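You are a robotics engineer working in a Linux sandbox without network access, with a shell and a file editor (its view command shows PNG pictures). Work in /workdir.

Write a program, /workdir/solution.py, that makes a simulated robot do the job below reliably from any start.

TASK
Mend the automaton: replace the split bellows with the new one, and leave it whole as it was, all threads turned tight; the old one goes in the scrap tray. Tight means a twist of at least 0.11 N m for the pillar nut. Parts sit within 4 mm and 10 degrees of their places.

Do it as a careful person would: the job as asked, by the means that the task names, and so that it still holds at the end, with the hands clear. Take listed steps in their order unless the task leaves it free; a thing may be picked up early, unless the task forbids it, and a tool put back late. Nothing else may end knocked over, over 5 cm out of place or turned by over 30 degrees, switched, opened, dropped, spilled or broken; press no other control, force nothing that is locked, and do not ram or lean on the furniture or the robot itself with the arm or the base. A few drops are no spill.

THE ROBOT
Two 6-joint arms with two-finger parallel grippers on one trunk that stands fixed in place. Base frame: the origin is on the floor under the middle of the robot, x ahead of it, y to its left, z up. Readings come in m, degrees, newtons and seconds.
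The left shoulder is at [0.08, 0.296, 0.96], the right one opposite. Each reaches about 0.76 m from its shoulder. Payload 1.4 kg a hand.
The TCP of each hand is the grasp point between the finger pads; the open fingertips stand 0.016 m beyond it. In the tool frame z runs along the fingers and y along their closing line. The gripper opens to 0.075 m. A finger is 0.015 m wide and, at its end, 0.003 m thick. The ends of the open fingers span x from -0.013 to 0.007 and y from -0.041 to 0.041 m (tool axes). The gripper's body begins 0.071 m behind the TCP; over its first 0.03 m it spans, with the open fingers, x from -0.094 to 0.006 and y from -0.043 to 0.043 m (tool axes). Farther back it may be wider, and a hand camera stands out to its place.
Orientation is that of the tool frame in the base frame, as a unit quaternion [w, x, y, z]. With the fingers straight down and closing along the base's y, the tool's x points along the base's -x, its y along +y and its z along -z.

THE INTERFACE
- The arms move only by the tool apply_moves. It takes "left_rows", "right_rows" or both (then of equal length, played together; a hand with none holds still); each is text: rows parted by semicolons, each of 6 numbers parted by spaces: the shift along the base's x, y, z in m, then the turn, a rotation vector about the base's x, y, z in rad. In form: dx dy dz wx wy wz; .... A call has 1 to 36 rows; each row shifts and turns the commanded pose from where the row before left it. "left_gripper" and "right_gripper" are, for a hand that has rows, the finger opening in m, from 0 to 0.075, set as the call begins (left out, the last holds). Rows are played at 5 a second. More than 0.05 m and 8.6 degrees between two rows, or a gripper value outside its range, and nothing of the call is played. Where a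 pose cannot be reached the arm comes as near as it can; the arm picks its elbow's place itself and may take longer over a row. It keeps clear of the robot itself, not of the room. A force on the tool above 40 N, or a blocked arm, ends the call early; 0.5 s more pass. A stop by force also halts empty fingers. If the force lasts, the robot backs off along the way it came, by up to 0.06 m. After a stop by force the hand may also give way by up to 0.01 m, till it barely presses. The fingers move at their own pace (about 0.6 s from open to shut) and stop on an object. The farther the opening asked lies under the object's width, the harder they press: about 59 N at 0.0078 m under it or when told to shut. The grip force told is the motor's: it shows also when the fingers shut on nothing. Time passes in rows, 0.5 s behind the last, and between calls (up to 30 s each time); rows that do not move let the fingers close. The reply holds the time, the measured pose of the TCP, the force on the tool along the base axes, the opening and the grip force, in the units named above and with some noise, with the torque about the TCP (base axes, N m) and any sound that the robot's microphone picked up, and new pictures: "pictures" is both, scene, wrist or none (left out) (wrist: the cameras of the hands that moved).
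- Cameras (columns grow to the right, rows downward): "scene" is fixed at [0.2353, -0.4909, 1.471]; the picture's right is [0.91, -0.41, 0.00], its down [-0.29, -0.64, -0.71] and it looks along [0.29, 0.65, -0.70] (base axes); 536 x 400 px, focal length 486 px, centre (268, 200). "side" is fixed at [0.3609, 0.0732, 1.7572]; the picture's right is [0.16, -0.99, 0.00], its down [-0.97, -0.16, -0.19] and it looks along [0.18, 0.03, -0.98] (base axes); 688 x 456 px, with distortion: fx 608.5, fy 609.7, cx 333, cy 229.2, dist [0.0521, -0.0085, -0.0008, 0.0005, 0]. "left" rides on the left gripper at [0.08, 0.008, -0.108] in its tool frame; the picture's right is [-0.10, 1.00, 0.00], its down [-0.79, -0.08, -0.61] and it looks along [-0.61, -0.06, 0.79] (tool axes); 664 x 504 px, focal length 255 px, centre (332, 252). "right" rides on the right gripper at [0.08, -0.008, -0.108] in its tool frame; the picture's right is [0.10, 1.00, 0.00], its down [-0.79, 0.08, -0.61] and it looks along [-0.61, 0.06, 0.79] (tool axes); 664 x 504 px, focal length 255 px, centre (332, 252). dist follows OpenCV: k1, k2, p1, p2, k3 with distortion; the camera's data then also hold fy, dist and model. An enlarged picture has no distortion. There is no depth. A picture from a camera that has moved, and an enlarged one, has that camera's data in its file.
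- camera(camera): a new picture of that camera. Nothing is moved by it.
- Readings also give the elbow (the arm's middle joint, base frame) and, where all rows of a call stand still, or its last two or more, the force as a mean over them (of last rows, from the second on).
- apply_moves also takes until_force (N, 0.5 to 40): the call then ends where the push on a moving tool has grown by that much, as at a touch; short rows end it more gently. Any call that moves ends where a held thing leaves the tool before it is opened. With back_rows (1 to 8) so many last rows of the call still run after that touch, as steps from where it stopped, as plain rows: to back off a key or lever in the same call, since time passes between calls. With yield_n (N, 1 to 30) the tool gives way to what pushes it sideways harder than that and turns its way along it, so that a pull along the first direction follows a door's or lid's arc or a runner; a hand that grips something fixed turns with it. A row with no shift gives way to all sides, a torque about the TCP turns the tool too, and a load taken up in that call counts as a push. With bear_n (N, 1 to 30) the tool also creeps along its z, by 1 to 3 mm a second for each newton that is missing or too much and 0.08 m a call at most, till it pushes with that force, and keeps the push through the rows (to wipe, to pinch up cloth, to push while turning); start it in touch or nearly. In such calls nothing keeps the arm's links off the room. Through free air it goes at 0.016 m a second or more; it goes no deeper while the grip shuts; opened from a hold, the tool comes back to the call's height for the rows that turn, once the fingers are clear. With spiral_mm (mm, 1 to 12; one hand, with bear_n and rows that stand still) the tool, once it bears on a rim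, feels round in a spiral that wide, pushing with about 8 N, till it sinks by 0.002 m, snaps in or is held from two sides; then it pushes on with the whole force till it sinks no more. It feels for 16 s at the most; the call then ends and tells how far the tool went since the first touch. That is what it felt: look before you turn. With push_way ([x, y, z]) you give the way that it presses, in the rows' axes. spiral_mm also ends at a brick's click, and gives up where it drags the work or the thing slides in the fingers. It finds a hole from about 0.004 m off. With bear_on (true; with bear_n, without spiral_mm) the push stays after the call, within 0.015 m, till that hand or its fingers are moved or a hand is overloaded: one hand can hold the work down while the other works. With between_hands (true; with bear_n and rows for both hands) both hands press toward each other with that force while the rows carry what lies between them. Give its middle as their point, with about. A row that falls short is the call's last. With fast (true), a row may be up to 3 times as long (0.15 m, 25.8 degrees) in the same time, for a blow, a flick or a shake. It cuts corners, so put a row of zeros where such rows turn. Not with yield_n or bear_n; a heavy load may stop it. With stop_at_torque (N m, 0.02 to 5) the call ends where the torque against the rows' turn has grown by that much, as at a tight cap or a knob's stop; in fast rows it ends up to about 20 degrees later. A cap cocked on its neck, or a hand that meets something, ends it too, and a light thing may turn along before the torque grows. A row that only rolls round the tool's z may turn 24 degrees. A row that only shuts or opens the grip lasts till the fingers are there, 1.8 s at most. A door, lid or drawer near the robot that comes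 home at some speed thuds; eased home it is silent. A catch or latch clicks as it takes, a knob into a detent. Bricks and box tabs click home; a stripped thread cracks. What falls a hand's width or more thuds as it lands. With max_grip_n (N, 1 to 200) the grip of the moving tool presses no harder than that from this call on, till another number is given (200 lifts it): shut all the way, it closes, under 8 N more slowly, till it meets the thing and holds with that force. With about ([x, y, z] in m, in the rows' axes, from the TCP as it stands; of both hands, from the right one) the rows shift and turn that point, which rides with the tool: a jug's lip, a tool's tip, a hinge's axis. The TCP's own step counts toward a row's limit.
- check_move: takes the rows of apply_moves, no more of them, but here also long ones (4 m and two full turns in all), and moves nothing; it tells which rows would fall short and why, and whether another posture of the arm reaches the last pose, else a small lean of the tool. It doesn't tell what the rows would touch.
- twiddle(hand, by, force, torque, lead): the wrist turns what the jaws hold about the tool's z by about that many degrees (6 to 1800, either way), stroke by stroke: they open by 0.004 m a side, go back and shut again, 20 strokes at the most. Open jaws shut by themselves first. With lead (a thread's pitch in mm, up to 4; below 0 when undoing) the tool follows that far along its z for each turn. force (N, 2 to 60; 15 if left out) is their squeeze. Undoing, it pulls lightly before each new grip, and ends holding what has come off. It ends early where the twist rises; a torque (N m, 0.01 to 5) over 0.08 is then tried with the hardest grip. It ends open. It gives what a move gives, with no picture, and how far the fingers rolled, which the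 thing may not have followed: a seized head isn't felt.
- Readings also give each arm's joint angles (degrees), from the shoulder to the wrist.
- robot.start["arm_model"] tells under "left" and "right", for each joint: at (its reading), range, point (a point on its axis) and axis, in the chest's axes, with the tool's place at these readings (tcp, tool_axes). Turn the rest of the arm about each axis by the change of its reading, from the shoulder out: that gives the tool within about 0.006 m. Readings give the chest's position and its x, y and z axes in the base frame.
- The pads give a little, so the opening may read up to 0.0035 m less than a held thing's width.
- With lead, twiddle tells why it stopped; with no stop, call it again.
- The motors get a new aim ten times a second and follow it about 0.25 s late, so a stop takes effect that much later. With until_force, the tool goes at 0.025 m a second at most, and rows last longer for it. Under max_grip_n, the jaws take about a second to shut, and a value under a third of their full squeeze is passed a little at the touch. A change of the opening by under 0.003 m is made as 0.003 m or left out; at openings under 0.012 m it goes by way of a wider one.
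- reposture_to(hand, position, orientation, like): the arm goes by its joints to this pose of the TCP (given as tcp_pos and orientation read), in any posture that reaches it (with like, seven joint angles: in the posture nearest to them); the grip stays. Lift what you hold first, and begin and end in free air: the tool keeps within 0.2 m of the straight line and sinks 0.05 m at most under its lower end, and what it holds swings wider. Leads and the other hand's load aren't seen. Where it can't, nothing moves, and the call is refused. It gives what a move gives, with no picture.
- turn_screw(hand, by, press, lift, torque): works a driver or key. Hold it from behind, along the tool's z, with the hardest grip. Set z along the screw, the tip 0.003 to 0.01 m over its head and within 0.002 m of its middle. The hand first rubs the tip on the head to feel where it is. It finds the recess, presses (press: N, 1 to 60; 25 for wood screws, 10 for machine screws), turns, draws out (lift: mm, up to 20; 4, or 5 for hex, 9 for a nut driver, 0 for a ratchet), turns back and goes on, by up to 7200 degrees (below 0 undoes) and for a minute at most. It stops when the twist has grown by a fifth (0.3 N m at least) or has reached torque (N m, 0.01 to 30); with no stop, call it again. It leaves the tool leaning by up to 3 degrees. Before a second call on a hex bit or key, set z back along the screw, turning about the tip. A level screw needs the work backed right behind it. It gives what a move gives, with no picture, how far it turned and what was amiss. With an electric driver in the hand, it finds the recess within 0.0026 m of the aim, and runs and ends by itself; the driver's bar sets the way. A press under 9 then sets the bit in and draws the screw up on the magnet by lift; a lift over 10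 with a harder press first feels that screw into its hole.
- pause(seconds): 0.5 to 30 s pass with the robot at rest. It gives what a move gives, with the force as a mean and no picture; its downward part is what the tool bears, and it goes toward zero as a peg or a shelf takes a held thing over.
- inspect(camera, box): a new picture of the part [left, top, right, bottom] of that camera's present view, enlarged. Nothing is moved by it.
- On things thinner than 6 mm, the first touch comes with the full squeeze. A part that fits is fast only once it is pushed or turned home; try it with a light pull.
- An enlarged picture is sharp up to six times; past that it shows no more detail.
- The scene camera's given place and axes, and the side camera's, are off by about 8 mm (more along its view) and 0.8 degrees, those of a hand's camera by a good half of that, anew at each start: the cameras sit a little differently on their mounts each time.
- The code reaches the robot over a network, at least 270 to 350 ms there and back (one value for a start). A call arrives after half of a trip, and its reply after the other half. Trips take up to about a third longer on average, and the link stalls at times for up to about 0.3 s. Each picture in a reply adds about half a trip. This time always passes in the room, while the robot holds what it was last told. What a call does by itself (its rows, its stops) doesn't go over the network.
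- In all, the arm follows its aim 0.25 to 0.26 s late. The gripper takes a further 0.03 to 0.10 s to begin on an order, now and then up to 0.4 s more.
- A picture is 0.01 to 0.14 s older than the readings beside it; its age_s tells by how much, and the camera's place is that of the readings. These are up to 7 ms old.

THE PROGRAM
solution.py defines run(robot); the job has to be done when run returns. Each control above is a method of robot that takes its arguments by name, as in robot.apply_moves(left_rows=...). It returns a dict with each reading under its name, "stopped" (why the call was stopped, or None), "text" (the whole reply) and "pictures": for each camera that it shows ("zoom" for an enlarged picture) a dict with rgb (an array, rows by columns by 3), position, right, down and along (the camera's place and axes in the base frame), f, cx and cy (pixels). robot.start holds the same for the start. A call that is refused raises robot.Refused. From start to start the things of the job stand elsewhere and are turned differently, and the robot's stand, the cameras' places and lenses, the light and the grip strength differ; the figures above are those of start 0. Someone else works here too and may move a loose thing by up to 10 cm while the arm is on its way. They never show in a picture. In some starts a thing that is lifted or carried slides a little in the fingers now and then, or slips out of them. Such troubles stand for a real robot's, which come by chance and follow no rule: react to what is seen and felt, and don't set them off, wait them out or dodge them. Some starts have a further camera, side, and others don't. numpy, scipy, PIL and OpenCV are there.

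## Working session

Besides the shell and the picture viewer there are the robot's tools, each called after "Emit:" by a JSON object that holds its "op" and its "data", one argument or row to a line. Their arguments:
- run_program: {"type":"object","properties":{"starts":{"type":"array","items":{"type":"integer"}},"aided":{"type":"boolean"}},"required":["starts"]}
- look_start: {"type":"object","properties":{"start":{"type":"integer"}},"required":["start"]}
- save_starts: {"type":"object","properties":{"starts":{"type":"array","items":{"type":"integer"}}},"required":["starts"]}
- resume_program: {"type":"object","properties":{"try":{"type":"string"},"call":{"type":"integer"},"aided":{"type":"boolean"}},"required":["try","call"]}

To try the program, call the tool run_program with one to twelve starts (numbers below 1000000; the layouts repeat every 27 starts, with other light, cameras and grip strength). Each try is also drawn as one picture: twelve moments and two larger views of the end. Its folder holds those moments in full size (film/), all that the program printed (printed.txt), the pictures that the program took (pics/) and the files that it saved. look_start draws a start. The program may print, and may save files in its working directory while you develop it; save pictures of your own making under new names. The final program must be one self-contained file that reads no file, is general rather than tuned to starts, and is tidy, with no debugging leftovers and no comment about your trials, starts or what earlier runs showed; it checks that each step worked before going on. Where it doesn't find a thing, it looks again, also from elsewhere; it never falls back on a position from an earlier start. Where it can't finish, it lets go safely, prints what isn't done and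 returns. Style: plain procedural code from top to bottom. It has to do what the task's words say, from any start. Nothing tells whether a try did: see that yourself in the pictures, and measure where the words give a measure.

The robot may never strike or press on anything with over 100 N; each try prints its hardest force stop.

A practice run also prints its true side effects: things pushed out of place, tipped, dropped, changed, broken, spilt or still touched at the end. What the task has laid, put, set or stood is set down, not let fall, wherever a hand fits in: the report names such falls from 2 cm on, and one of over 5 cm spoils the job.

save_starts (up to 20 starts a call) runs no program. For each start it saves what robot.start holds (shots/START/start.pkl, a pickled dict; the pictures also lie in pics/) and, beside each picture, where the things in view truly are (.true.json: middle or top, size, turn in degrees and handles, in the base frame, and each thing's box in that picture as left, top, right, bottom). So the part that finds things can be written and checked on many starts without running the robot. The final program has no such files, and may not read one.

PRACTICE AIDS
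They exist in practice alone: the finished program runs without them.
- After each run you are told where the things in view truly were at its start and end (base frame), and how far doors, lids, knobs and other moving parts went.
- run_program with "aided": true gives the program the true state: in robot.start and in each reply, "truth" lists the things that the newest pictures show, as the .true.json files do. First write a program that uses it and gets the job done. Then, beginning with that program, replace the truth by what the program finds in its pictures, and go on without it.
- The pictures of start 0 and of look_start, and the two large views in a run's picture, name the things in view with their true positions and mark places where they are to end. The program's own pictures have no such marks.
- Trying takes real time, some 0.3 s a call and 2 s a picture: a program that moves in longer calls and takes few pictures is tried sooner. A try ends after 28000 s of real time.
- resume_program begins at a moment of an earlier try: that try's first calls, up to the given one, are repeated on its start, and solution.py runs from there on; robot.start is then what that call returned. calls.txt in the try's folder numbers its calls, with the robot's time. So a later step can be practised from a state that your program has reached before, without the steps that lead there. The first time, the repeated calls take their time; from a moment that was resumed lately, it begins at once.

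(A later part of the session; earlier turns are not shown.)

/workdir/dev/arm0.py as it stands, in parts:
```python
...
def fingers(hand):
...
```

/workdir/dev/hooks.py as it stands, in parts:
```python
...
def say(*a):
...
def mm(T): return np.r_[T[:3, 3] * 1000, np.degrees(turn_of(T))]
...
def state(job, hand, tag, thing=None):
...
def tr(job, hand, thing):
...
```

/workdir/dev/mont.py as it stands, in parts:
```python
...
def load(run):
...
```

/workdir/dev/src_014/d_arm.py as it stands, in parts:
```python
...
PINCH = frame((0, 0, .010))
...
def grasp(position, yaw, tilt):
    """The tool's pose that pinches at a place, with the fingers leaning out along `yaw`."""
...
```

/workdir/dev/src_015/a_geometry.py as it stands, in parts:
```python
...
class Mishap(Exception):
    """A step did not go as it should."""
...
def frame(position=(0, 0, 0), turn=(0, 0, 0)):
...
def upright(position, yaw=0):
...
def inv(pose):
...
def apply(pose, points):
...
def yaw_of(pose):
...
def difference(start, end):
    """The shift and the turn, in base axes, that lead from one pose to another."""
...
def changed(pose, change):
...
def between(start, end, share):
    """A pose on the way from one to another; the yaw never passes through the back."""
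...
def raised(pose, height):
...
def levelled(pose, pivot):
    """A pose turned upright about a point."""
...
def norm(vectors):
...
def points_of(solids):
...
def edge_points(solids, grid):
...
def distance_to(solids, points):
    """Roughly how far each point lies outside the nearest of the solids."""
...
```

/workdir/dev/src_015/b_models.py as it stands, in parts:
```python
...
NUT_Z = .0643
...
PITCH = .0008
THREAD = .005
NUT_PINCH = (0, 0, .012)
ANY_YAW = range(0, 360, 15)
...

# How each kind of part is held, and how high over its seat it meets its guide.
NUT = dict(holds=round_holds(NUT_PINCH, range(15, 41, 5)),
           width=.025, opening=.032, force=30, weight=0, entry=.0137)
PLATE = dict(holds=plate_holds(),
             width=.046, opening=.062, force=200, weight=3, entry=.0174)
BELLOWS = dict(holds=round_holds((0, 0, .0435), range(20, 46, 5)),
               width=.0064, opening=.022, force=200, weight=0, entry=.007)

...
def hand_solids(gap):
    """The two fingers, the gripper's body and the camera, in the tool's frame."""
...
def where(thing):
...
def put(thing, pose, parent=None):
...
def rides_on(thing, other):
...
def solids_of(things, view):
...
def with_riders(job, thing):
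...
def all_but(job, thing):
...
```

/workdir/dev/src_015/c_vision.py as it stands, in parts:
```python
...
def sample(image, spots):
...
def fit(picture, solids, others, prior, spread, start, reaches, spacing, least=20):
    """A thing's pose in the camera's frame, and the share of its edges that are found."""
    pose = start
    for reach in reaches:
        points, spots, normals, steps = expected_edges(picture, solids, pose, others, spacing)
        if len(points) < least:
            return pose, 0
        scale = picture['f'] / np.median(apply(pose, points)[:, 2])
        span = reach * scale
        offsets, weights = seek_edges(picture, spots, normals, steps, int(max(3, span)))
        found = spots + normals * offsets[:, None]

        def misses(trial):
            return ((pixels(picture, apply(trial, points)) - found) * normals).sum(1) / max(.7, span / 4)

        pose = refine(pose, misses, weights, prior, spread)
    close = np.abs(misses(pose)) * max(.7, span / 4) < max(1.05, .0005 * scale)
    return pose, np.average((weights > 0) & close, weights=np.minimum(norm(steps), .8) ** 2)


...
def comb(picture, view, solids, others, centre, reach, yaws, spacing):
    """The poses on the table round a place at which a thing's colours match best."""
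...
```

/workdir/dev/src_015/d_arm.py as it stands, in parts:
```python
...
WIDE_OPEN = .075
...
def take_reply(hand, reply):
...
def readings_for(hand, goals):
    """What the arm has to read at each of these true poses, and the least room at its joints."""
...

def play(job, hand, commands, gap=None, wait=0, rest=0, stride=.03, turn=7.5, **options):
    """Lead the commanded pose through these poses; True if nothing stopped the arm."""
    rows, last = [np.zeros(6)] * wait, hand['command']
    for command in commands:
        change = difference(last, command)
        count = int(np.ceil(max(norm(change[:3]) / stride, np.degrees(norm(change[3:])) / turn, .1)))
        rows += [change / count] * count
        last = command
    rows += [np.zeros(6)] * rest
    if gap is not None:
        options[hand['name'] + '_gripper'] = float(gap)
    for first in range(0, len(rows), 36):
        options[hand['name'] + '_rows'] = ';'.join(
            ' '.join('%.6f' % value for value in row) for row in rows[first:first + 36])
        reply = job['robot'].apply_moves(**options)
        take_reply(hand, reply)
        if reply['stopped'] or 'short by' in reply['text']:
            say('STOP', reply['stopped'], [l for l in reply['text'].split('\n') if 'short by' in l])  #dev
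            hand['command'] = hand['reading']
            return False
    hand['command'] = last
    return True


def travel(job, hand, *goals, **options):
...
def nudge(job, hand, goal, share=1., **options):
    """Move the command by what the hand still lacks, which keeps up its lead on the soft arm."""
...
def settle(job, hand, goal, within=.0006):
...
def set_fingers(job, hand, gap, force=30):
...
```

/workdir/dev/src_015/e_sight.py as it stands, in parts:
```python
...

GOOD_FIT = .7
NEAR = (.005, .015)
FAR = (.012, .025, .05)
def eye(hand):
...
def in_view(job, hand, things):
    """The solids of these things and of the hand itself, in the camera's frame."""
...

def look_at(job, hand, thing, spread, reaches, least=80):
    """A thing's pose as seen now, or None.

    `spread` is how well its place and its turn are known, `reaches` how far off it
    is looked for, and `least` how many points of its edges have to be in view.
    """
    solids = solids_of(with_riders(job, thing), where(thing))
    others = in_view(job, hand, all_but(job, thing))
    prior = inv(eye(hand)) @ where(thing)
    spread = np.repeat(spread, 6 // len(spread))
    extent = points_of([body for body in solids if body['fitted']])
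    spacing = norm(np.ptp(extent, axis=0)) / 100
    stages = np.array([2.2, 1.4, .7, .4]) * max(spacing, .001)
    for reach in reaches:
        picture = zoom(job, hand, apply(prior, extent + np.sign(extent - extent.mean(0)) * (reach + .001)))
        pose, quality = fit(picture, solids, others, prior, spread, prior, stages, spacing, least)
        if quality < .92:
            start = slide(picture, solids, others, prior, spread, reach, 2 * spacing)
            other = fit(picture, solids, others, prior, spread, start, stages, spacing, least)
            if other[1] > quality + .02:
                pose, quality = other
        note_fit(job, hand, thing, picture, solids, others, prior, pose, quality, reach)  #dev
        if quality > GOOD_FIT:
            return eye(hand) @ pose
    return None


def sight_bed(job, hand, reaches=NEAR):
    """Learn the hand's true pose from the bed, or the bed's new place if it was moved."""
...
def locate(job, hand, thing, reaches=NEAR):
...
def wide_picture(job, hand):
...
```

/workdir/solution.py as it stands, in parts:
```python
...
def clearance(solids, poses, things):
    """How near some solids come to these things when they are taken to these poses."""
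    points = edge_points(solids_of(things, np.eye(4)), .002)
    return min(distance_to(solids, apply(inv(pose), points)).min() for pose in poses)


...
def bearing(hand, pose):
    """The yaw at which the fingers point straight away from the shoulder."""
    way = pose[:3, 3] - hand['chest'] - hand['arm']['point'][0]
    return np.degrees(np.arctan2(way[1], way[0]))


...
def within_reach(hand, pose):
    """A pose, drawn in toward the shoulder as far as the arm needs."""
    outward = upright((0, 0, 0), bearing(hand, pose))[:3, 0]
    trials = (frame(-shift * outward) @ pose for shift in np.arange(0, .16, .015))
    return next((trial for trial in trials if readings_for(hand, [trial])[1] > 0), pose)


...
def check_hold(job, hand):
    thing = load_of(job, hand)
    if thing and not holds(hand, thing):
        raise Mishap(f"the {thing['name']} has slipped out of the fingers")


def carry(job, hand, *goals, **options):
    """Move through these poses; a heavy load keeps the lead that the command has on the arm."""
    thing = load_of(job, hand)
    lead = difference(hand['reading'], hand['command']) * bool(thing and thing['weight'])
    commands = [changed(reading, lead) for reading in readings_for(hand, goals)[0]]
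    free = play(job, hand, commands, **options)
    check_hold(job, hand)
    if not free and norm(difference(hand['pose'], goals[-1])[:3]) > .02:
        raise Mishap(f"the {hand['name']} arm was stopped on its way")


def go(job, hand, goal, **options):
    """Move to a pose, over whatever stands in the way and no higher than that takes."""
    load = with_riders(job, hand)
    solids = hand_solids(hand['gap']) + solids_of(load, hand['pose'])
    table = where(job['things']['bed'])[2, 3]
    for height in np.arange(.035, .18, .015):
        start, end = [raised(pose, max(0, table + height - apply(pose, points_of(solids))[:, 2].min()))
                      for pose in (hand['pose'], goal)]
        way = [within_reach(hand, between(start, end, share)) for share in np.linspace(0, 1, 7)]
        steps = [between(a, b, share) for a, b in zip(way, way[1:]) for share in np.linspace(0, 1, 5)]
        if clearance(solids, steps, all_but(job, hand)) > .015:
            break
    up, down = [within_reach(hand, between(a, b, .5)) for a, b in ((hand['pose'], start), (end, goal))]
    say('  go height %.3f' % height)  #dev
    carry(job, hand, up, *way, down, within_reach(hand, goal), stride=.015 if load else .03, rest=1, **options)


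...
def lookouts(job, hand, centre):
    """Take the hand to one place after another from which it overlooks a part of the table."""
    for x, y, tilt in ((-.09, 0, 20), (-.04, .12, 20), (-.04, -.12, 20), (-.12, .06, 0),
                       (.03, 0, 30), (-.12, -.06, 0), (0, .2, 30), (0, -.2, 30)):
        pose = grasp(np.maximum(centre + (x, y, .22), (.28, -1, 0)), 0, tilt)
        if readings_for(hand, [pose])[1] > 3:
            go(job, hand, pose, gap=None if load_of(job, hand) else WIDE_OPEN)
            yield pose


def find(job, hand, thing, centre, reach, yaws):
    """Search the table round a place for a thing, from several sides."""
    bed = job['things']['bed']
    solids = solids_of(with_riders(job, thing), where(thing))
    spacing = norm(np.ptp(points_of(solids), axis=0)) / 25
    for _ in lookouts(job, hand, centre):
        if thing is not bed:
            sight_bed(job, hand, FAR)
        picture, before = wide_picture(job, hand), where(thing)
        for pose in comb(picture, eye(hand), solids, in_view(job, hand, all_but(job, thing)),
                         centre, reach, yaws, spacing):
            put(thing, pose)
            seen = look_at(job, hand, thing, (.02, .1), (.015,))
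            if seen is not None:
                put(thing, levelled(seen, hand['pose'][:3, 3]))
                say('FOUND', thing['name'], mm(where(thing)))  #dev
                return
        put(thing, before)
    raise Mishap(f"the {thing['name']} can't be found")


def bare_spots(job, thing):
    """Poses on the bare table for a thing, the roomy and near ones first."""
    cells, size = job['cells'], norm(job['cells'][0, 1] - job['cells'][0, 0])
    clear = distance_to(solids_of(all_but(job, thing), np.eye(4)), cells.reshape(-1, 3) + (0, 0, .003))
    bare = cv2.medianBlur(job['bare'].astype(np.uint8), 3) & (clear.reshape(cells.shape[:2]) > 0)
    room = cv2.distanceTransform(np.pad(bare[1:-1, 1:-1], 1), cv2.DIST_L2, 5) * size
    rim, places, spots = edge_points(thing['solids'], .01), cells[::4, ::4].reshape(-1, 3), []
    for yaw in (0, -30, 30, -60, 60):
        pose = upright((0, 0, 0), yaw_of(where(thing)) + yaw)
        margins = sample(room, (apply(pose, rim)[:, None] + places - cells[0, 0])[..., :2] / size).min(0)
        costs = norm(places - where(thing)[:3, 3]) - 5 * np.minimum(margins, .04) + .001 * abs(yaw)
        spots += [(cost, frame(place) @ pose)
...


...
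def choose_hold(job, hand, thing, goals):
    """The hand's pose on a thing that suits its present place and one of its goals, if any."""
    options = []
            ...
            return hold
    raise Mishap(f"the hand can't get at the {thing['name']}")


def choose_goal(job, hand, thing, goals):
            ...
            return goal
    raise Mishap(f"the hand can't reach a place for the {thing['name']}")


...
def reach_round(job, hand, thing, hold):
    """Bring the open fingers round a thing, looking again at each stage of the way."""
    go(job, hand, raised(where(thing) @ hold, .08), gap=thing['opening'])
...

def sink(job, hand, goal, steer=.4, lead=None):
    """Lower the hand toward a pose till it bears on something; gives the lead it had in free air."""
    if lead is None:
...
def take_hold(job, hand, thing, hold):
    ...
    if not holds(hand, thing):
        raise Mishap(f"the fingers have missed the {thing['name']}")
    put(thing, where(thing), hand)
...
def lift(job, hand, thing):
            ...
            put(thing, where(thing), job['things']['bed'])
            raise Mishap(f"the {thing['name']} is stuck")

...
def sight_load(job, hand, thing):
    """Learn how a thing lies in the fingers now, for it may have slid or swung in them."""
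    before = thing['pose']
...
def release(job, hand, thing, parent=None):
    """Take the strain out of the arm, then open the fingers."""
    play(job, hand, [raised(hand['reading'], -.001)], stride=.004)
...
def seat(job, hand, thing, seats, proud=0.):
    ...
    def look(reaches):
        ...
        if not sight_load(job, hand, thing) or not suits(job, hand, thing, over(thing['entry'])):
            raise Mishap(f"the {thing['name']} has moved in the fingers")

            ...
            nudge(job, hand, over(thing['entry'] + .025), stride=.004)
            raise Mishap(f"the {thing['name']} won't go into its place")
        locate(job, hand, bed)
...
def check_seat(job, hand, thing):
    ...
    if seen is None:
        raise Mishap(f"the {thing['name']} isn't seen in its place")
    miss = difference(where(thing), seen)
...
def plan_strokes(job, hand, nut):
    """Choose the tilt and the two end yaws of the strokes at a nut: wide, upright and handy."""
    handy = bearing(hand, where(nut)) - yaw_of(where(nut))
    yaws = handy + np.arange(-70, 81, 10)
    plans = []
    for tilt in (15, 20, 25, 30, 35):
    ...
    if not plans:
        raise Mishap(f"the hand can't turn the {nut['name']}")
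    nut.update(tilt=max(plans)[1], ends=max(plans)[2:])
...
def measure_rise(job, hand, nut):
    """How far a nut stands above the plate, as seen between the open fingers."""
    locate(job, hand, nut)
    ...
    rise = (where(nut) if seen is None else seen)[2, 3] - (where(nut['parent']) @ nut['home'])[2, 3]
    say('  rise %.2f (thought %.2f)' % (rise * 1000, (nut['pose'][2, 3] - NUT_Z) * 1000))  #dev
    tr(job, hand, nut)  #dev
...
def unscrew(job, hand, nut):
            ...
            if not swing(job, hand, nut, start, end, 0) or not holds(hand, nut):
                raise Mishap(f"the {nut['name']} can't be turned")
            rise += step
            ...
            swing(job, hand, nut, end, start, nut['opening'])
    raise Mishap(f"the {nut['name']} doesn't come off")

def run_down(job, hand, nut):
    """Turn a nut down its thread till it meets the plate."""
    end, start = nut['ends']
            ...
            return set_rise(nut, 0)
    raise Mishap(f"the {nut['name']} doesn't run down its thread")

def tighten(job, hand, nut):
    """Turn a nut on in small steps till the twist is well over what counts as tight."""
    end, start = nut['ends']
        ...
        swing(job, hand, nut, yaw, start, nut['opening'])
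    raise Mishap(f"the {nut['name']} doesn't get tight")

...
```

```bash
cd /workdir && python3 - <<'E'
import pickle,numpy as np
R=pickle.load(open('/tmp/gate0.pkl','rb'))+pickle.load(open('/tmp/gate1.pkl','rb'))
np.set_printoptions(precision=2,suppress=True,linewidth=200)
for n in ('bed','plate','nut','bellows','tray'):
    G=np.array([r[1:] for r in R if n in r[0] and r[1]==0]); W=np.array([r[1:] for r in R if n in r[0] and r[1]>0])
    print(n,len(G),len(W))
    for k in (1,2,3):
        print('  good',np.percentile(G[:,k],[0,2,10,50]),'wrong',np.percentile(W[:,k],[50,90,98,100]) if len(W) else '', 'wrong>2.5mm',np.percentile(W[W[:,0]>.0025,k],[50,90,98,100]) if (W[:,0]>.0025).any() else '')
E
```

```text
bed 230 385
  good [0.56 0.59 0.63 0.77] wrong [0.44 0.76 0.89 0.96] wrong>2.5mm [0.4  0.69 0.88 0.96]
  good [0.63 0.65 0.72 0.84] wrong [0.47 0.8  0.93 0.97] wrong>2.5mm [0.43 0.72 0.92 0.97]
  good [0.71 0.76 0.83 0.93] wrong [0.52 0.84 0.94 0.99] wrong>2.5mm [0.48 0.76 0.93 0.99]
plate 43 91
  good [0.73 0.75 0.85 0.97] wrong [0.63 0.88 0.93 0.94] wrong>2.5mm [0.59 0.8  0.89 0.93]
  good [0.77 0.81 0.86 0.98] wrong [0.64 0.9  0.96 0.98] wrong>2.5mm [0.61 0.81 0.96 0.97]
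  good [0.84 0.85 0.96 0.99] wrong [0.65 0.91 0.98 0.99] wrong>2.5mm [0.61 0.83 0.98 0.98]
nut 60 118
  good [0.66 0.84 0.9  0.96] wrong [0.22 0.61 0.77 0.96] wrong>2.5mm [0.19 0.46 0.72 0.96]
  good [0.66 0.84 0.91 0.96] wrong [0.22 0.61 0.77 0.96] wrong>2.5mm [0.19 0.46 0.72 0.96]
  good [0.66 0.84 0.91 0.96] wrong [0.22 0.61 0.77 0.96] wrong>2.5mm [0.19 0.46 0.72 0.96]
bellows 23 58
  good [0.64 0.74 0.89 0.93] wrong [0.26 0.47 0.62 0.66] wrong>2.5mm [0.25 0.44 0.62 0.66]
  good [0.65 0.76 0.91 0.94] wrong [0.26 0.47 0.67 0.67] wrong>2.5mm [0.26 0.45 0.67 0.67]
  good [0.65 0.76 0.91 0.94] wrong [0.27 0.47 0.67 0.74] wrong>2.5mm [0.26 0.46 0.67 0.74]
tray 4 8
  good [0.69 0.7  0.72 0.79] wrong [0.43 0.63 0.63 0.63] wrong>2.5mm [0.43 0.63 0.63 0.63]
  good [0.74 0.75 0.76 0.82] wrong [0.45 0.66 0.66 0.66] wrong>2.5mm [0.45 0.66 0.66 0.66]
  good [0.84 0.84 0.85 0.87] wrong [0.48 0.75 0.75 0.75] wrong>2.5mm [0.48 0.75 0.75 0.75]
```

```bash
cd /workdir
python3 - <<'E'
import re
def sub(f,a,b,n=1):
    s=open(f).read(); assert s.count(a)>=1,(f,a); open(f,'w').write(s.replace(a,b) if n==0 else s.replace(a,b,n))
sub('src/b_models.py',"range(15, 41, 5)","range(15, 36, 5)")
sub('src/b_models.py',"width=.025, opening=.032, force=30, weight=0, entry=.0137)","width=.025, opening=.032, force=30, weight=0, entry=.0137, proud=THREAD, yaws=ANY_YAW)")
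sub('src/b_models.py',"weight=3, entry=.0174)","weight=3, entry=.0174, proud=0, yaws=(0,))")
sub('src/b_models.py',"weight=0, entry=.007)","weight=0, entry=.007, proud=0, yaws=(0, 180))")
sub('src/b_models.py',"# How each kind of part is held, and how high over its seat it meets its guide.",
"# How each kind of part is held, how high over its seat it meets its guide (entry) and\n# comes to rest when it is let go (proud), and at which yaws it fits.")
f='src/c_vision.py'
sub(f,'''    """A thing's pose in the camera's frame, and the share of its edges that are found."""''','''    """A thing's pose in the camera's frame, and the share of its edges that are found.

    The share is -1 if fewer than `least` points of its edges can be seen from here.
    """''')
sub(f,"            return pose, 0\n","            return pose, -1\n")
sub(f,"< max(1.05, .0005 * scale)","< max(2, .0008 * scale)")
f='src/d_arm.py'
sub(f,'''        reply = job['robot'].apply_moves(**options)
        take_reply(hand, reply)
        if reply['stopped'] or 'short by' in reply['text']:
            say('STOP', reply['stopped'], [l for l in reply['text'].split('\\n') if 'short by' in l])  #dev
            hand['command'] = hand['reading']
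            return False
''','''        reply = job['robot'].apply_moves(**options)
        take_reply(hand, reply)
        if reply['stopped'] or 'short by' in reply['text']:
            say('STOP', reply['stopped'], [l for l in reply['text'].split('\\n') if 'short by' in l])  #dev
            hand['command'] = hand['reading'] if reply['stopped'] else changed(hand['reading'], lead)
            return False
''')
sub(f,"    rows, last = [np.zeros(6)] * wait, hand['command']\n","    rows, last, lead = [np.zeros(6)] * wait, hand['command'], lead_of(hand)\n")
sub(f,"def play(job, hand, commands,",'''def lead_of(hand):
    """How far the command is ahead of the soft arm."""
    return difference(hand['reading'], hand['command'])


def play(job, hand, commands,''')
f='src/e_sight.py'
sub(f,"GOOD_FIT = .7\n","GOOD_FIT = .72\n")
sub(f,"def look_at(job, hand, thing, spread, reaches, least=80):","def look_at(job, hand, thing, spread, reaches, least=80, if_hidden=None):")
sub(f,"    is looked for, and `least` how many points of its edges have to be in view.\n","    is looked for, and `least` how many points of its edges have to be in view; with\n    fewer, `if_hidden` is the answer.\n")
sub(f,"        if quality < .92:\n","        if 0 <= quality < .95:\n")
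sub(f,"            return eye(hand) @ pose\n    return None\n","            return eye(hand) @ pose\n    return if_hidden if quality < 0 else None\n")
E
cat > src/f_moves.py <<'E'
# ---------------------------------------------------------------- finding a way

def clearance(solids, poses, things):
    """How near some solids come to these things when they are taken to these poses."""
    points = edge_points(solids_of(things, np.eye(4)), .002)
    return min(distance_to(solids, apply(inv(pose), points)).min() for pose in poses)


def suits(job, hand, thing, pose, ease=1):
    """Whether the open hand fits at a pose by this thing, and the arm reaches it and above it.

    With an `ease` of 1 the arm has room to spare there; with 0 it just gets there.
    """
    return (readings_for(hand, [pose, raised(pose, .03 + .03 * ease)])[1] > 1 + 4 * ease
            and clearance(hand_solids(thing['opening']), [pose], all_but(job, thing)) > .002 * ease - .001)


def bearing(hand, pose):
    """The yaw at which the fingers point straight away from the shoulder."""
    way = pose[:3, 3] - hand['chest'] - hand['arm']['point'][0]
    return np.degrees(np.arctan2(way[1], way[0]))


def awkwardness(hand, pose):
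    return abs((yaw_of(pose) - bearing(hand, pose) + 180) % 360 - 180)


def load_of(job, hand):
    return next((thing for thing in job['things'].values() if thing['parent'] is hand), None)


def holds(hand, thing):
    return abs(hand['gap'] - thing['width']) < .004


def check_hold(job, hand):
    thing = load_of(job, hand)
    if thing and not holds(hand, thing):
        raise Mishap(f"the {thing['name']} has slipped out of the fingers")


def load_lead(job, hand):
    """The lead that the command has to keep on the arm for the weight in the hand."""
    thing = load_of(job, hand)
    return lead_of(hand) * bool(thing and thing['weight'])


def within_reach(job, hand, pose):
    """A pose, drawn in toward the shoulder as far as the arm needs."""
    outward = upright((0, 0, 0), bearing(hand, pose))[:3, 0]
    trials = (frame(-shift * outward) @ pose for shift in np.arange(0, .16, .008))
    return next((trial for trial in trials
                 if readings_for(hand, [changed(trial, load_lead(job, hand))])[1] > 1), pose)


def carry(job, hand, *goals, **options):
    """Move through these poses, or as near to them as the arm reaches, and keep the load."""
    goals = [within_reach(job, hand, goal) for goal in goals]
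    commands = [changed(reading, load_lead(job, hand)) for reading in readings_for(hand, goals)[0]]
    free = play(job, hand, commands, **options)
    check_hold(job, hand)
    if not free and norm(difference(hand['pose'], goals[-1])[:3]) > .02:
        raise Mishap(f"the {hand['name']} arm was stopped on its way")


def go(job, hand, goal, **options):
    """Move to a pose, over whatever stands in the way and no higher than that takes."""
    load = with_riders(job, hand)
    solids = hand_solids(hand['gap']) + solids_of(load, hand['pose'])
    table = where(job['things']['bed'])[2, 3]
    for height in np.arange(.035, .18, .015):
        start, end = [raised(pose, max(0, table + height - apply(pose, points_of(solids))[:, 2].min()))
                      for pose in (hand['pose'], goal)]
        way = [within_reach(job, hand, between(start, end, share)) for share in np.linspace(0, 1, 9)]
        steps = [between(a, b, share) for a, b in zip(way, way[1:]) for share in np.linspace(0, 1, 4)]
        if clearance(solids, steps, all_but(job, hand)) > .015:
            break
    say('  go height %.3f' % height)  #dev
    carry(job, hand, between(hand['pose'], start, .5), *way, between(end, goal, .5), goal,
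          stride=.015 if load else .03, rest=1, **options)


def draw_back(job, hand, height=.03):
    carry(job, hand, raised(hand['pose'], height), stride=.01, rest=1)


def park(job, hand):
    go(job, hand, grasp((.3, np.sign(hand['arm']['point'][0][1]) * .33, 1.), 0, 10))


def lookouts(job, hand, centre, count=8):
    """Take the hand to one place after another from which it overlooks a part of the table."""
    poses = [grasp(np.maximum(centre + (x, y, .22), (.28, -1, 0)), 0, tilt)
             for x, y, tilt in ((-.09, 0, 20), (-.04, .12, 20), (-.04, -.12, 20), (-.12, .06, 0),
                                (.03, 0, 30), (-.12, -.06, 0), (0, .2, 30), (0, -.2, 30))]
    for pose in [pose for pose in poses if readings_for(hand, [pose])[1] > 3][:count]:
        go(job, hand, pose, gap=None if load_of(job, hand) else WIDE_OPEN)
        yield pose


def find(job, hand, thing, centre, reach, yaws):
    """Search the table round a place for a thing, from several sides."""
    bed = job['things']['bed']
    solids = solids_of(with_riders(job, thing), where(thing))
    spacing = norm(np.ptp(points_of(solids), axis=0)) / 25
    for _ in lookouts(job, hand, centre):
        if thing is not bed:
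            sight_bed(job, hand, FAR)
        picture, before = wide_picture(job, hand), where(thing)
        for pose in comb(picture, eye(hand), solids, in_view(job, hand, all_but(job, thing)),
                         centre, reach, yaws, spacing):
            put(thing, pose)
            seen = look_at(job, hand, thing, (.02, .1), (.015,))
            if seen is not None:
                put(thing, levelled(seen, hand['pose'][:3, 3]))
                say('FOUND', thing['name'], mm(where(thing)))  #dev
                return
        put(thing, before)
    raise Mishap(f"the {thing['name']} can't be found")


def bare_spots(job, thing):
    """Poses on the bare table for a thing, the roomy and near ones first."""
    cells, size = job['cells'], norm(job['cells'][0, 1] - job['cells'][0, 0])
    clear = distance_to(solids_of(all_but(job, thing), np.eye(4)), cells.reshape(-1, 3) + (0, 0, .003))
    bare = cv2.medianBlur(job['bare'].astype(np.uint8), 3) & (clear.reshape(cells.shape[:2]) > 0)
    room = cv2.distanceTransform(np.pad(bare[1:-1, 1:-1], 1), cv2.DIST_L2, 5) * size
    rim, places, spots = edge_points(thing['solids'], .01), cells[::4, ::4].reshape(-1, 3), []
    for yaw in (0, -30, 30, -60, 60):
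        pose = upright((0, 0, 0), yaw_of(where(thing)) + yaw)
        margins = sample(room, (apply(pose, rim)[:, None] + places - cells[0, 0])[..., :2] / size).min(0)
        costs = norm(places - where(thing)[:3, 3]) - 5 * np.minimum(margins, .04) + .001 * abs(yaw)
        spots += [(cost, frame(place) @ pose)
                  for cost, place, margin in zip(costs, places, margins) if margin > .02]
    return [pose for _, pose in sorted(spots, key=lambda spot: spot[0])]


# ---------------------------------------------------------------- taking and placing

def choose_hold(job, hand, thing, goals):
    """The hand's pose on a thing that suits its present place and one of its goals, if any."""
    options = []
    for cost, hold in thing['holds']:
        ends = [goal @ hold for goal in goals or [where(thing)]]
        for end in sorted(ends, key=lambda pose: awkwardness(hand, pose))[:3]:
            poses = (where(thing) @ hold, end)
            options.append((cost + max(awkwardness(hand, pose) for pose in poses), hold, poses))
    for ease in (1, .5):
        for _, hold, poses in sorted(options, key=lambda option: option[0])[:200]:
            if all(suits(job, hand, thing, pose, ease) for pose in poses):
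                say('HOLD', thing['name'], 'yaw %.0f tilt %.0f ease %g' % (yaw_of(poses[0]), np.degrees(np.arccos(-hold[2, 2])), ease))  #dev
                return hold
    raise Mishap(f"the hand can't get at the {thing['name']}")


def choose_goal(job, hand, thing, goals):
    """The first of these poses to which the hand can take what it holds."""
    for ease in (1, .5, 0):
        for goal in goals[:300]:
            if suits(job, hand, thing, goal @ inv(thing['pose']), ease):
                return goal
    raise Mishap(f"the hand can't reach a place for the {thing['name']}")


def handiest(hand, thing, goals):
    return sorted(goals, key=lambda goal: awkwardness(hand, goal @ inv(thing['pose'])))


def seats(job, thing):
    """The poses in which a part comes to rest in its place on the bed."""
    return [where(job['things']['bed']) @ thing['home'] @ upright((0, 0, thing['proud']), yaw)
            for yaw in thing['yaws']]


def reach_round(job, hand, thing, hold):
    """Bring the open fingers round a thing, looking again at each stage of the way."""
    go(job, hand, raised(where(thing) @ hold, .08), gap=thing['opening'])
    if not rides_on(thing, job['things']['bed']):
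        sight_bed(job, hand, FAR[:1])
    locate(job, hand, thing, FAR)
    above = where(thing) @ hold
    carry(job, hand, raised(above, .06), raised(above, .025), stride=.015, rest=1)
    locate(job, hand, thing)
    settle(job, hand, raised(where(thing) @ hold, .02), .001)
    nudge(job, hand, where(thing) @ hold, stride=.007)
    locate(job, hand, thing)
    settle(job, hand, where(thing) @ hold)
    state(job, hand, 'round', thing)  #dev


def sink(job, hand, goal, steer=.4, lead=None):
    """Lower the hand toward a pose till it bears on something; gives the lead it had in free air."""
    if lead is None:
        lead = lead_of(hand)[2]
    while lead_of(hand)[2] > lead - .006 and hand['pose'][2, 3] > goal[2, 3] - .02:
        change = steer * difference(hand['pose'], goal)
        change[2] = -.002
        free = play(job, hand, [changed(hand['command'], change)])
        state(job, hand, 'sink')  #dev
        check_hold(job, hand)
        if not free:
            break
    return lead


def lift(job, hand, thing, hold):
    """Lift what the fingers have shut on, which is now in the middle between them."""
    if not holds(hand, thing):
        raise Mishap(f"the fingers have missed the {thing['name']}")
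    start, before = hand['pose'], dict(pose=thing['pose'], parent=thing['parent'])
    put(thing, where(thing), hand)
    thing['pose'][1, 3] -= (thing['pose'] @ hold @ PINCH)[1, 3]
    for height in (.008, .016, .024, .032):
        nudge(job, hand, raised(start, height), stride=.004, rest=2)
        state(job, hand, 'lift')  #dev
        check_hold(job, hand)
        if before['parent'] and hand['force'][2] < -5 - thing['weight']:
            travel(job, hand, start, stride=.004)
            set_fingers(job, hand, thing['opening'])
            thing.update(before)
            raise Mishap(f"the {thing['name']} is stuck")


def pick(job, hand, thing, goals=()):
    """Pick a thing up; the plate lies so flat on the table that the fingertips feel for it."""
    hold = choose_hold(job, hand, thing, goals)
    flat = thing['parent'] is None and thing['name'] == 'plate'
    reach_round(job, hand, thing, raised(hold, .006 * flat))
    if flat:
        sink(job, hand, where(thing) @ hold)
    set_fingers(job, hand, 0, thing['force'])
    state(job, hand, 'closed', thing)  #dev
    lift(job, hand, thing, hold)


def sight_load(job, hand, thing):
    """Learn how a thing lies in the fingers now, for it may have slid or swung in them."""
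    before = thing['pose']
    seen = look_at(job, hand, thing, (.001, .03), (.002,), if_hidden=where(thing))
    for angle in (0, 10, -10, 20, -20, 35, -35):
        if seen is None:
            thing['pose'] = PINCH @ frame(turn=(0, np.radians(angle), 0)) @ inv(PINCH) @ before
            seen = look_at(job, hand, thing, (.004, .15), (.008,))
    thing['pose'] = before if seen is None else inv(hand['pose']) @ seen
    tr(job, hand, thing)  #dev
    return seen is not None


def lies_fast(job, hand, thing):
    """Whether a held thing is still in good order over the bed.

    The brass plate shows too faintly on the brass bed to be measured anew there.
    """
    if thing['name'] == 'plate':
        return look_at(job, hand, thing, (.001, .03), (.002,), if_hidden=where(thing)) is not None
    return sight_load(job, hand, thing)


def release(job, hand, thing, parent=None):
    """Take the strain out of the arm, then open the fingers."""
    play(job, hand, [raised(hand['reading'], -.001)], stride=.004)
    put(thing, where(thing), parent)
    set_fingers(job, hand, thing['opening'])
    state(job, hand, 'open', thing)  #dev


def set_down(job, hand, thing, goal):
    """Stand a thing on the table or in the tray, and draw the hand back."""
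    sight_load(job, hand, thing)
    pose = goal @ inv(thing['pose'])
    carry(job, hand, raised(pose, .018), stride=.008)
    sink(job, hand, pose)
    release(job, hand, thing)
    put(thing, levelled(where(thing), hand['pose'][:3, 3]))
    draw_back(job, hand)


def seat(job, hand, thing):
    """Lower a held part over its guide into its place on the bed, and let go of it."""
    bed = job['things']['bed']
    if not sight_load(job, hand, thing):
        raise Mishap(f"the {thing['name']} has moved in the fingers")
    home = inv(where(bed)) @ choose_goal(job, hand, thing, handiest(hand, thing, seats(job, thing)))
    entry = thing['entry'] - thing['proud']

    def over(height):
        return raised(where(bed) @ home, height) @ inv(thing['pose'])

    def look(reaches):
        locate(job, hand, bed, reaches)
        if not lies_fast(job, hand, thing) or not suits(job, hand, thing, over(0), -.2):
            raise Mishap(f"the {thing['name']} has moved in the fingers")

    go(job, hand, over(entry + .03))
    look(FAR)
    carry(job, hand, over(entry + .025), over(entry + .01), stride=.008)
    look(NEAR)
    for height in np.linspace(.006, .003, 6):
        nudge(job, hand, over(entry + height), .7)
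        check_hold(job, hand)
        locate(job, hand, bed)
        miss = difference(where(thing), where(bed) @ home)
        state(job, hand, 'aim', thing)  #dev
        if norm(miss[:2]) + .05 * abs(miss[5]) < .0008:
            break
    lead = sink(job, hand, over(0))
    for tries in range(14):
        if hand['pose'][2, 3] < over(.003)[2, 3]:
            say('SEATED', thing['name'], 'tries', tries)  #dev
            release(job, hand, thing, bed)
            thing['pose'] = raised(thing['home'], thing['proud'])
            return draw_back(job, hand)
        sight_bed(job, hand)
        state(job, hand, 'stall', thing)  #dev
        change = difference(hand['pose'], over(0))
        change[:2] += .00015 * tries * np.array([np.cos(2.4 * tries), np.sin(2.4 * tries)])
        change[2] = .002
        play(job, hand, [changed(hand['command'], change)])
        state(job, hand, 'shift', thing)  #dev
        sink(job, hand, over(0), .3, lead)
    nudge(job, hand, over(entry + .025), stride=.004)
    raise Mishap(f"the {thing['name']} won't go into its place")


def sight_seated(job, hand, thing):
    """How a part lies at its place on the bed, seen from here or else from above; or None."""
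    bed = job['things']['bed']

    def look():
        return look_at(job, hand, thing, (.003, .1), NEAR) if sight_bed(job, hand) else None

    seen = look()
    if seen is None:
        others = (look() for _ in lookouts(job, hand, where(bed)[:3, 3], 3))
        seen = next((pose for pose in others if pose is not None), None)
    tr(job, hand, thing)  #dev
    return seen


def lies_right(job, hand, thing):
    """Whether a part is seen to sit squarely in its place."""
    thing.update(pose=thing['home'], parent=job['things']['bed'])
    seen = sight_seated(job, hand, thing)
    if seen is None:
        raise Mishap(f"the {thing['name']} isn't seen in its place")
    miss = difference(where(thing), seen)
    if norm(miss[:3]) < .003 and norm(miss[3:]) < np.radians(5):
        return True
    put(thing, seen, job['things']['bed'])
    return False


# ---------------------------------------------------------------- the nuts

def plan_strokes(job, hand, nut):
    """Choose the tilt and the two end yaws of the strokes at a nut: wide, upright and handy.

    The hand looks from the yaw nearest to the bed's front, where the finch hides least.
    """
    handy = bearing(hand, where(nut)) - yaw_of(where(nut))
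    yaws = handy + np.arange(-70, 81, 10)
    plans = []
    for tilt in (15, 20, 25, 30, 35):
        good = [suits(job, hand, nut, where(nut) @ grasp(NUT_PINCH, yaw, tilt), .6) for yaw in yaws]
        plans += [(yaws[b] - yaws[a] - 4 * tilt - .2 * abs((yaws[a] + yaws[b]) / 2 - handy), tilt, yaws[a], yaws[b])
                  for b in range(len(yaws)) for a in range(max(0, b - 11), b - 3) if all(good[a:b + 1])]
    if not plans:
        raise Mishap(f"the hand can't turn the {nut['name']}")
    _, tilt, low, high = max(plans)
    nut.update(tilt=tilt, ends=(low, high), view=np.clip(0, low, high), step=(high - low) / 360 * PITCH)
    say('PLAN', np.round(max(plans)))  #dev


def on_nut(nut, yaw):
    return grasp(NUT_PINCH, yaw, nut['tilt'])


def swing(job, hand, nut, end, gap, force=30, **options):
    """Shut or open the fingers, then swing the hand round the nut's axis to a yaw."""
    start = yaw_of(inv(where(nut)) @ hand['pose'])
    yaws = np.linspace(start, end, int(abs(end - start) / 20.5) + 2)[1:]
    return travel(job, hand, *[where(nut) @ on_nut(nut, yaw) for yaw in yaws], gap=gap,
                  wait=2 if gap else 4, max_grip_n=force, fast=True, turn=25, **options)


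def rise_of(nut):
    return nut['pose'][2, 3] - NUT_Z


def set_rise(nut, rise):
    nut['pose'] = raised(nut['home'], np.clip(rise, 0, THREAD))


def measure_rise(job, hand, nut):
    """How far a nut stands above the plate, as seen between the open fingers."""
    swing(job, hand, nut, nut['view'], nut['opening'], rest=1)
    locate(job, hand, nut)
    seen = look_at(job, hand, nut, (.0004, .0004, .003, .01, .01, .01), (.003, .006))
    rise = rise_of(nut) + (0 if seen is None else seen[2, 3] - where(nut)[2, 3])
    say('  rise %.2f (thought %.2f)' % (rise * 1000, rise_of(nut) * 1000))  #dev
    tr(job, hand, nut)  #dev
    return rise


def begin_strokes(job, hand, nut):
    """Learn the hand's true pose along the stroke, and set the fingers round the nut."""
    set_rise(nut, rise_of(nut))
    plan_strokes(job, hand, nut)
    go(job, hand, raised(where(nut) @ on_nut(nut, nut['view']), .08), gap=nut['opening'])
    locate(job, hand, nut, FAR)
    for yaw in nut['ends']:
        go(job, hand, raised(where(nut) @ on_nut(nut, yaw), .035))
        sight_bed(job, hand)
    reach_round(job, hand, nut, on_nut(nut, nut['view']))
    for yaw in nut['ends']:
        swing(job, hand, nut, yaw, nut['opening'], rest=1)
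        sight_bed(job, hand)


def unscrew(job, hand, nut):
    """Turn a nut off its thread, counting the turns and watching it rise, and lift it."""
    begin_strokes(job, hand, nut)
    (start, end), rise = nut['ends'], rise_of(nut)
    for _ in range(8):
        rise = min(rise, measure_rise(job, hand, nut) + .001)
        for _ in range(int(2.8 * PITCH / nut['step']) + 1):
            swing(job, hand, nut, start, nut['opening'])
            if not swing(job, hand, nut, end, 0) or not holds(hand, nut):
                raise Mishap(f"the {nut['name']} can't be turned")
            rise += nut['step']
            set_rise(nut, rise)
            if rise > THREAD + 1.2 * PITCH:
                return lift(job, hand, nut, on_nut(nut, end))
    raise Mishap(f"the {nut['name']} doesn't come off")


def run_down(job, hand, nut):
    """Turn a nut down its thread till it meets the plate."""
    end, start = nut['ends']
    free = True
    for _ in range(9):
        rise = measure_rise(job, hand, nut)
        if not free and rise < .0015:
            return set_rise(nut, 0)
        for _ in range(int(3 * PITCH / nut['step'])):
            set_rise(nut, rise - .001)
            swing(job, hand, nut, start, nut['opening'])
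            free = swing(job, hand, nut, end, 0, 20, stop_at_torque=.15)
            state(job, hand, 'cw', nut)  #dev
            if not holds(hand, nut):
                raise Mishap(f"the fingers have missed the {nut['name']}")
            rise -= nut['step']
            if not free:
                break
        set_rise(nut, rise)
    raise Mishap(f"the {nut['name']} doesn't run down its thread")


def tighten(job, hand, nut):
    """Turn a nut on in small steps till the twist is well over what counts as tight."""
    end, start = nut['ends']
    for _ in range(5):
        swing(job, hand, nut, start, nut['opening'])
        set_fingers(job, hand, 0, 33)
        twists = [0]
        for yaw in np.arange(start, end, -3)[1:]:
            travel(job, hand, where(nut) @ on_nut(nut, yaw), rest=2)
            state(job, hand, 'tight', nut)  #dev
            twists.append(hand['torque'][2])
            if holds(hand, nut) and min(twists[-2:]) > .27:
                swing(job, hand, nut, nut['view'], nut['opening'])
                return draw_back(job, hand)
    raise Mishap(f"the {nut['name']} doesn't get tight")


E
python3 dev/lg.py runs/015_start3 "screw_on right nut" 200 "look|TR|go h|sink|lift|aim" | cut -c1-150 | awk '/ cw /{c++; if(c%4)next} {print}' | tail -42
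```

```text
===== screw_on right nut 1099.8
HOLD right nut yaw -33 tilt 15
 round t 1121.4 pinch [-3.8 -145.8 12.4] yaw -25 lag [3 -1.2 5.3] F [-0.6 0.3 -1.3] Tz -0.01 gap 0.0323 thing [-1.8 -146.9 3.1 -0 -0 5.1] 
 closed t 1122.8 pinch [-3 -146.2 13.2] yaw -25 lag [2.2 -0.9 4.5] F [1.8 -0.4 0.2] Tz -0.03 gap 0.0238 thing [-1.8 -146.9 3.1 -0 -0 5.1] 
SEATED right nut variant 0 tries 0
 open t 1164.8 pinch [-2.5 -59.2 79.7] yaw -29 lag [-0.3 -0.2 -1.2] F [2.4 -1.9 1.6] Tz 0.01 gap 0.0316 thing [1.1 -60.6 69.9 0.1 -0.4 0.2] 
 round t 1194.4 pinch [0.3 -62 80.9] yaw 31 lag [1.5 -0.3 -0 ] F [-1.0 1.5 1.0] Tz 0.01 gap 0.0316 thing [0 -62 69.3 0 0 -0 ] 
 rise 5.09 (thought 5.00)
 cw t 1228.3 pinch [0.4 -63.2 79.3] yaw -79 lag [-0.4 1.2 0.5] F [-6.6 3.5 -0.1] Tz 0.11 gap 0.0227 thing [0 -62 67.7 0 0 -0 ] 
 cw t 1259.0 pinch [0.8 -59.8 78.5] yaw -78 lag [-0.7 -2.2 0.3] F [-3.6 -0.1 1.2] Tz 0.07 gap 0.0237 thing [0 -62 66.7 0 0 -0 ] 
 rise 2.69 (thought 2.89)
 cw t 1288.8 pinch [0.4 -59 77.3] yaw -78 lag [-0.3 -3 0.3] F [-5.4 3.4 0.6] Tz 0.06 gap 0.0241 thing [0 -62 65.5 0 0 -0 ] 
 cw t 1318.2 pinch [0.5 -59.9 75.3] yaw -78 lag [-0.4 -2.1 1.3] F [3.5 0.0 1.9] Tz -0.08 gap 0.0239 thing [0 -62 64.5 0 0 -0 ] 
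 rise 0.73 (thought 0.49)
STOP stopped in row 10 (left hand): the torque grew by the amount asked; the commanded pose is now the measured one []
 cw t 1349.2 pinch [1.6 -63.2 76.7] yaw -62 lag [0 0 0] F [-4.3 3.0 0.1] Tz -0.08 gap 0.0225 thing [0 -62 64.3 0 0 -0 ] 
 rise 0.16 (thought 0.24)
 tight t 1356.4 pinch [0.1 -62.1 77.3] yaw 29 lag [-0.1 0.1 -1.1] F [1.0 -0.3 1.1] Tz 0.02 gap 0.0225 thing [0 -62 64.3 0 0 -0 ] 
 tight t 1357.8 pinch [-0 -62.3 77.4] yaw 27 lag [-0 0.2 -1.1] F [1.7 -1.8 0.8] Tz 0.21 gap 0.0225 thing [0 -62 64.3 0 0 -0 ] 
 tight t 1359.2 pinch [0.1 -62.1 77.3] yaw 25 lag [-0.1 0.1 -1.1] F [1.3 -1.9 0.9] Tz 0.24 gap 0.0225 thing [0 -62 64.3 0 0 -0 ] 
 tight t 1360.7 pinch [0.1 -62.1 77.4] yaw 22 lag [-0.1 0.1 -1.1] F [0.7 -0.9 1.3] Tz 0.26 gap 0.0225 thing [0 -62 64.3 0 0 -0 ] 
 tight t 1362.1 pinch [-0 -62.3 77.4] yaw 19 lag [0 0.3 -1.1] F [1.3 -2.2 0.8] Tz 0.28 gap 0.0225 thing [0 -62 64.3 0 0 -0 ] 
 tight t 1363.5 pinch [0.2 -62.3 77.3] yaw 16 lag [-0.2 0.2 -1.1] F [-1.0 -0.1 0.6] Tz 0.34 gap 0.0225 thing [0 -62 64.3 0 0 -0 ] 
END wall 2115
```

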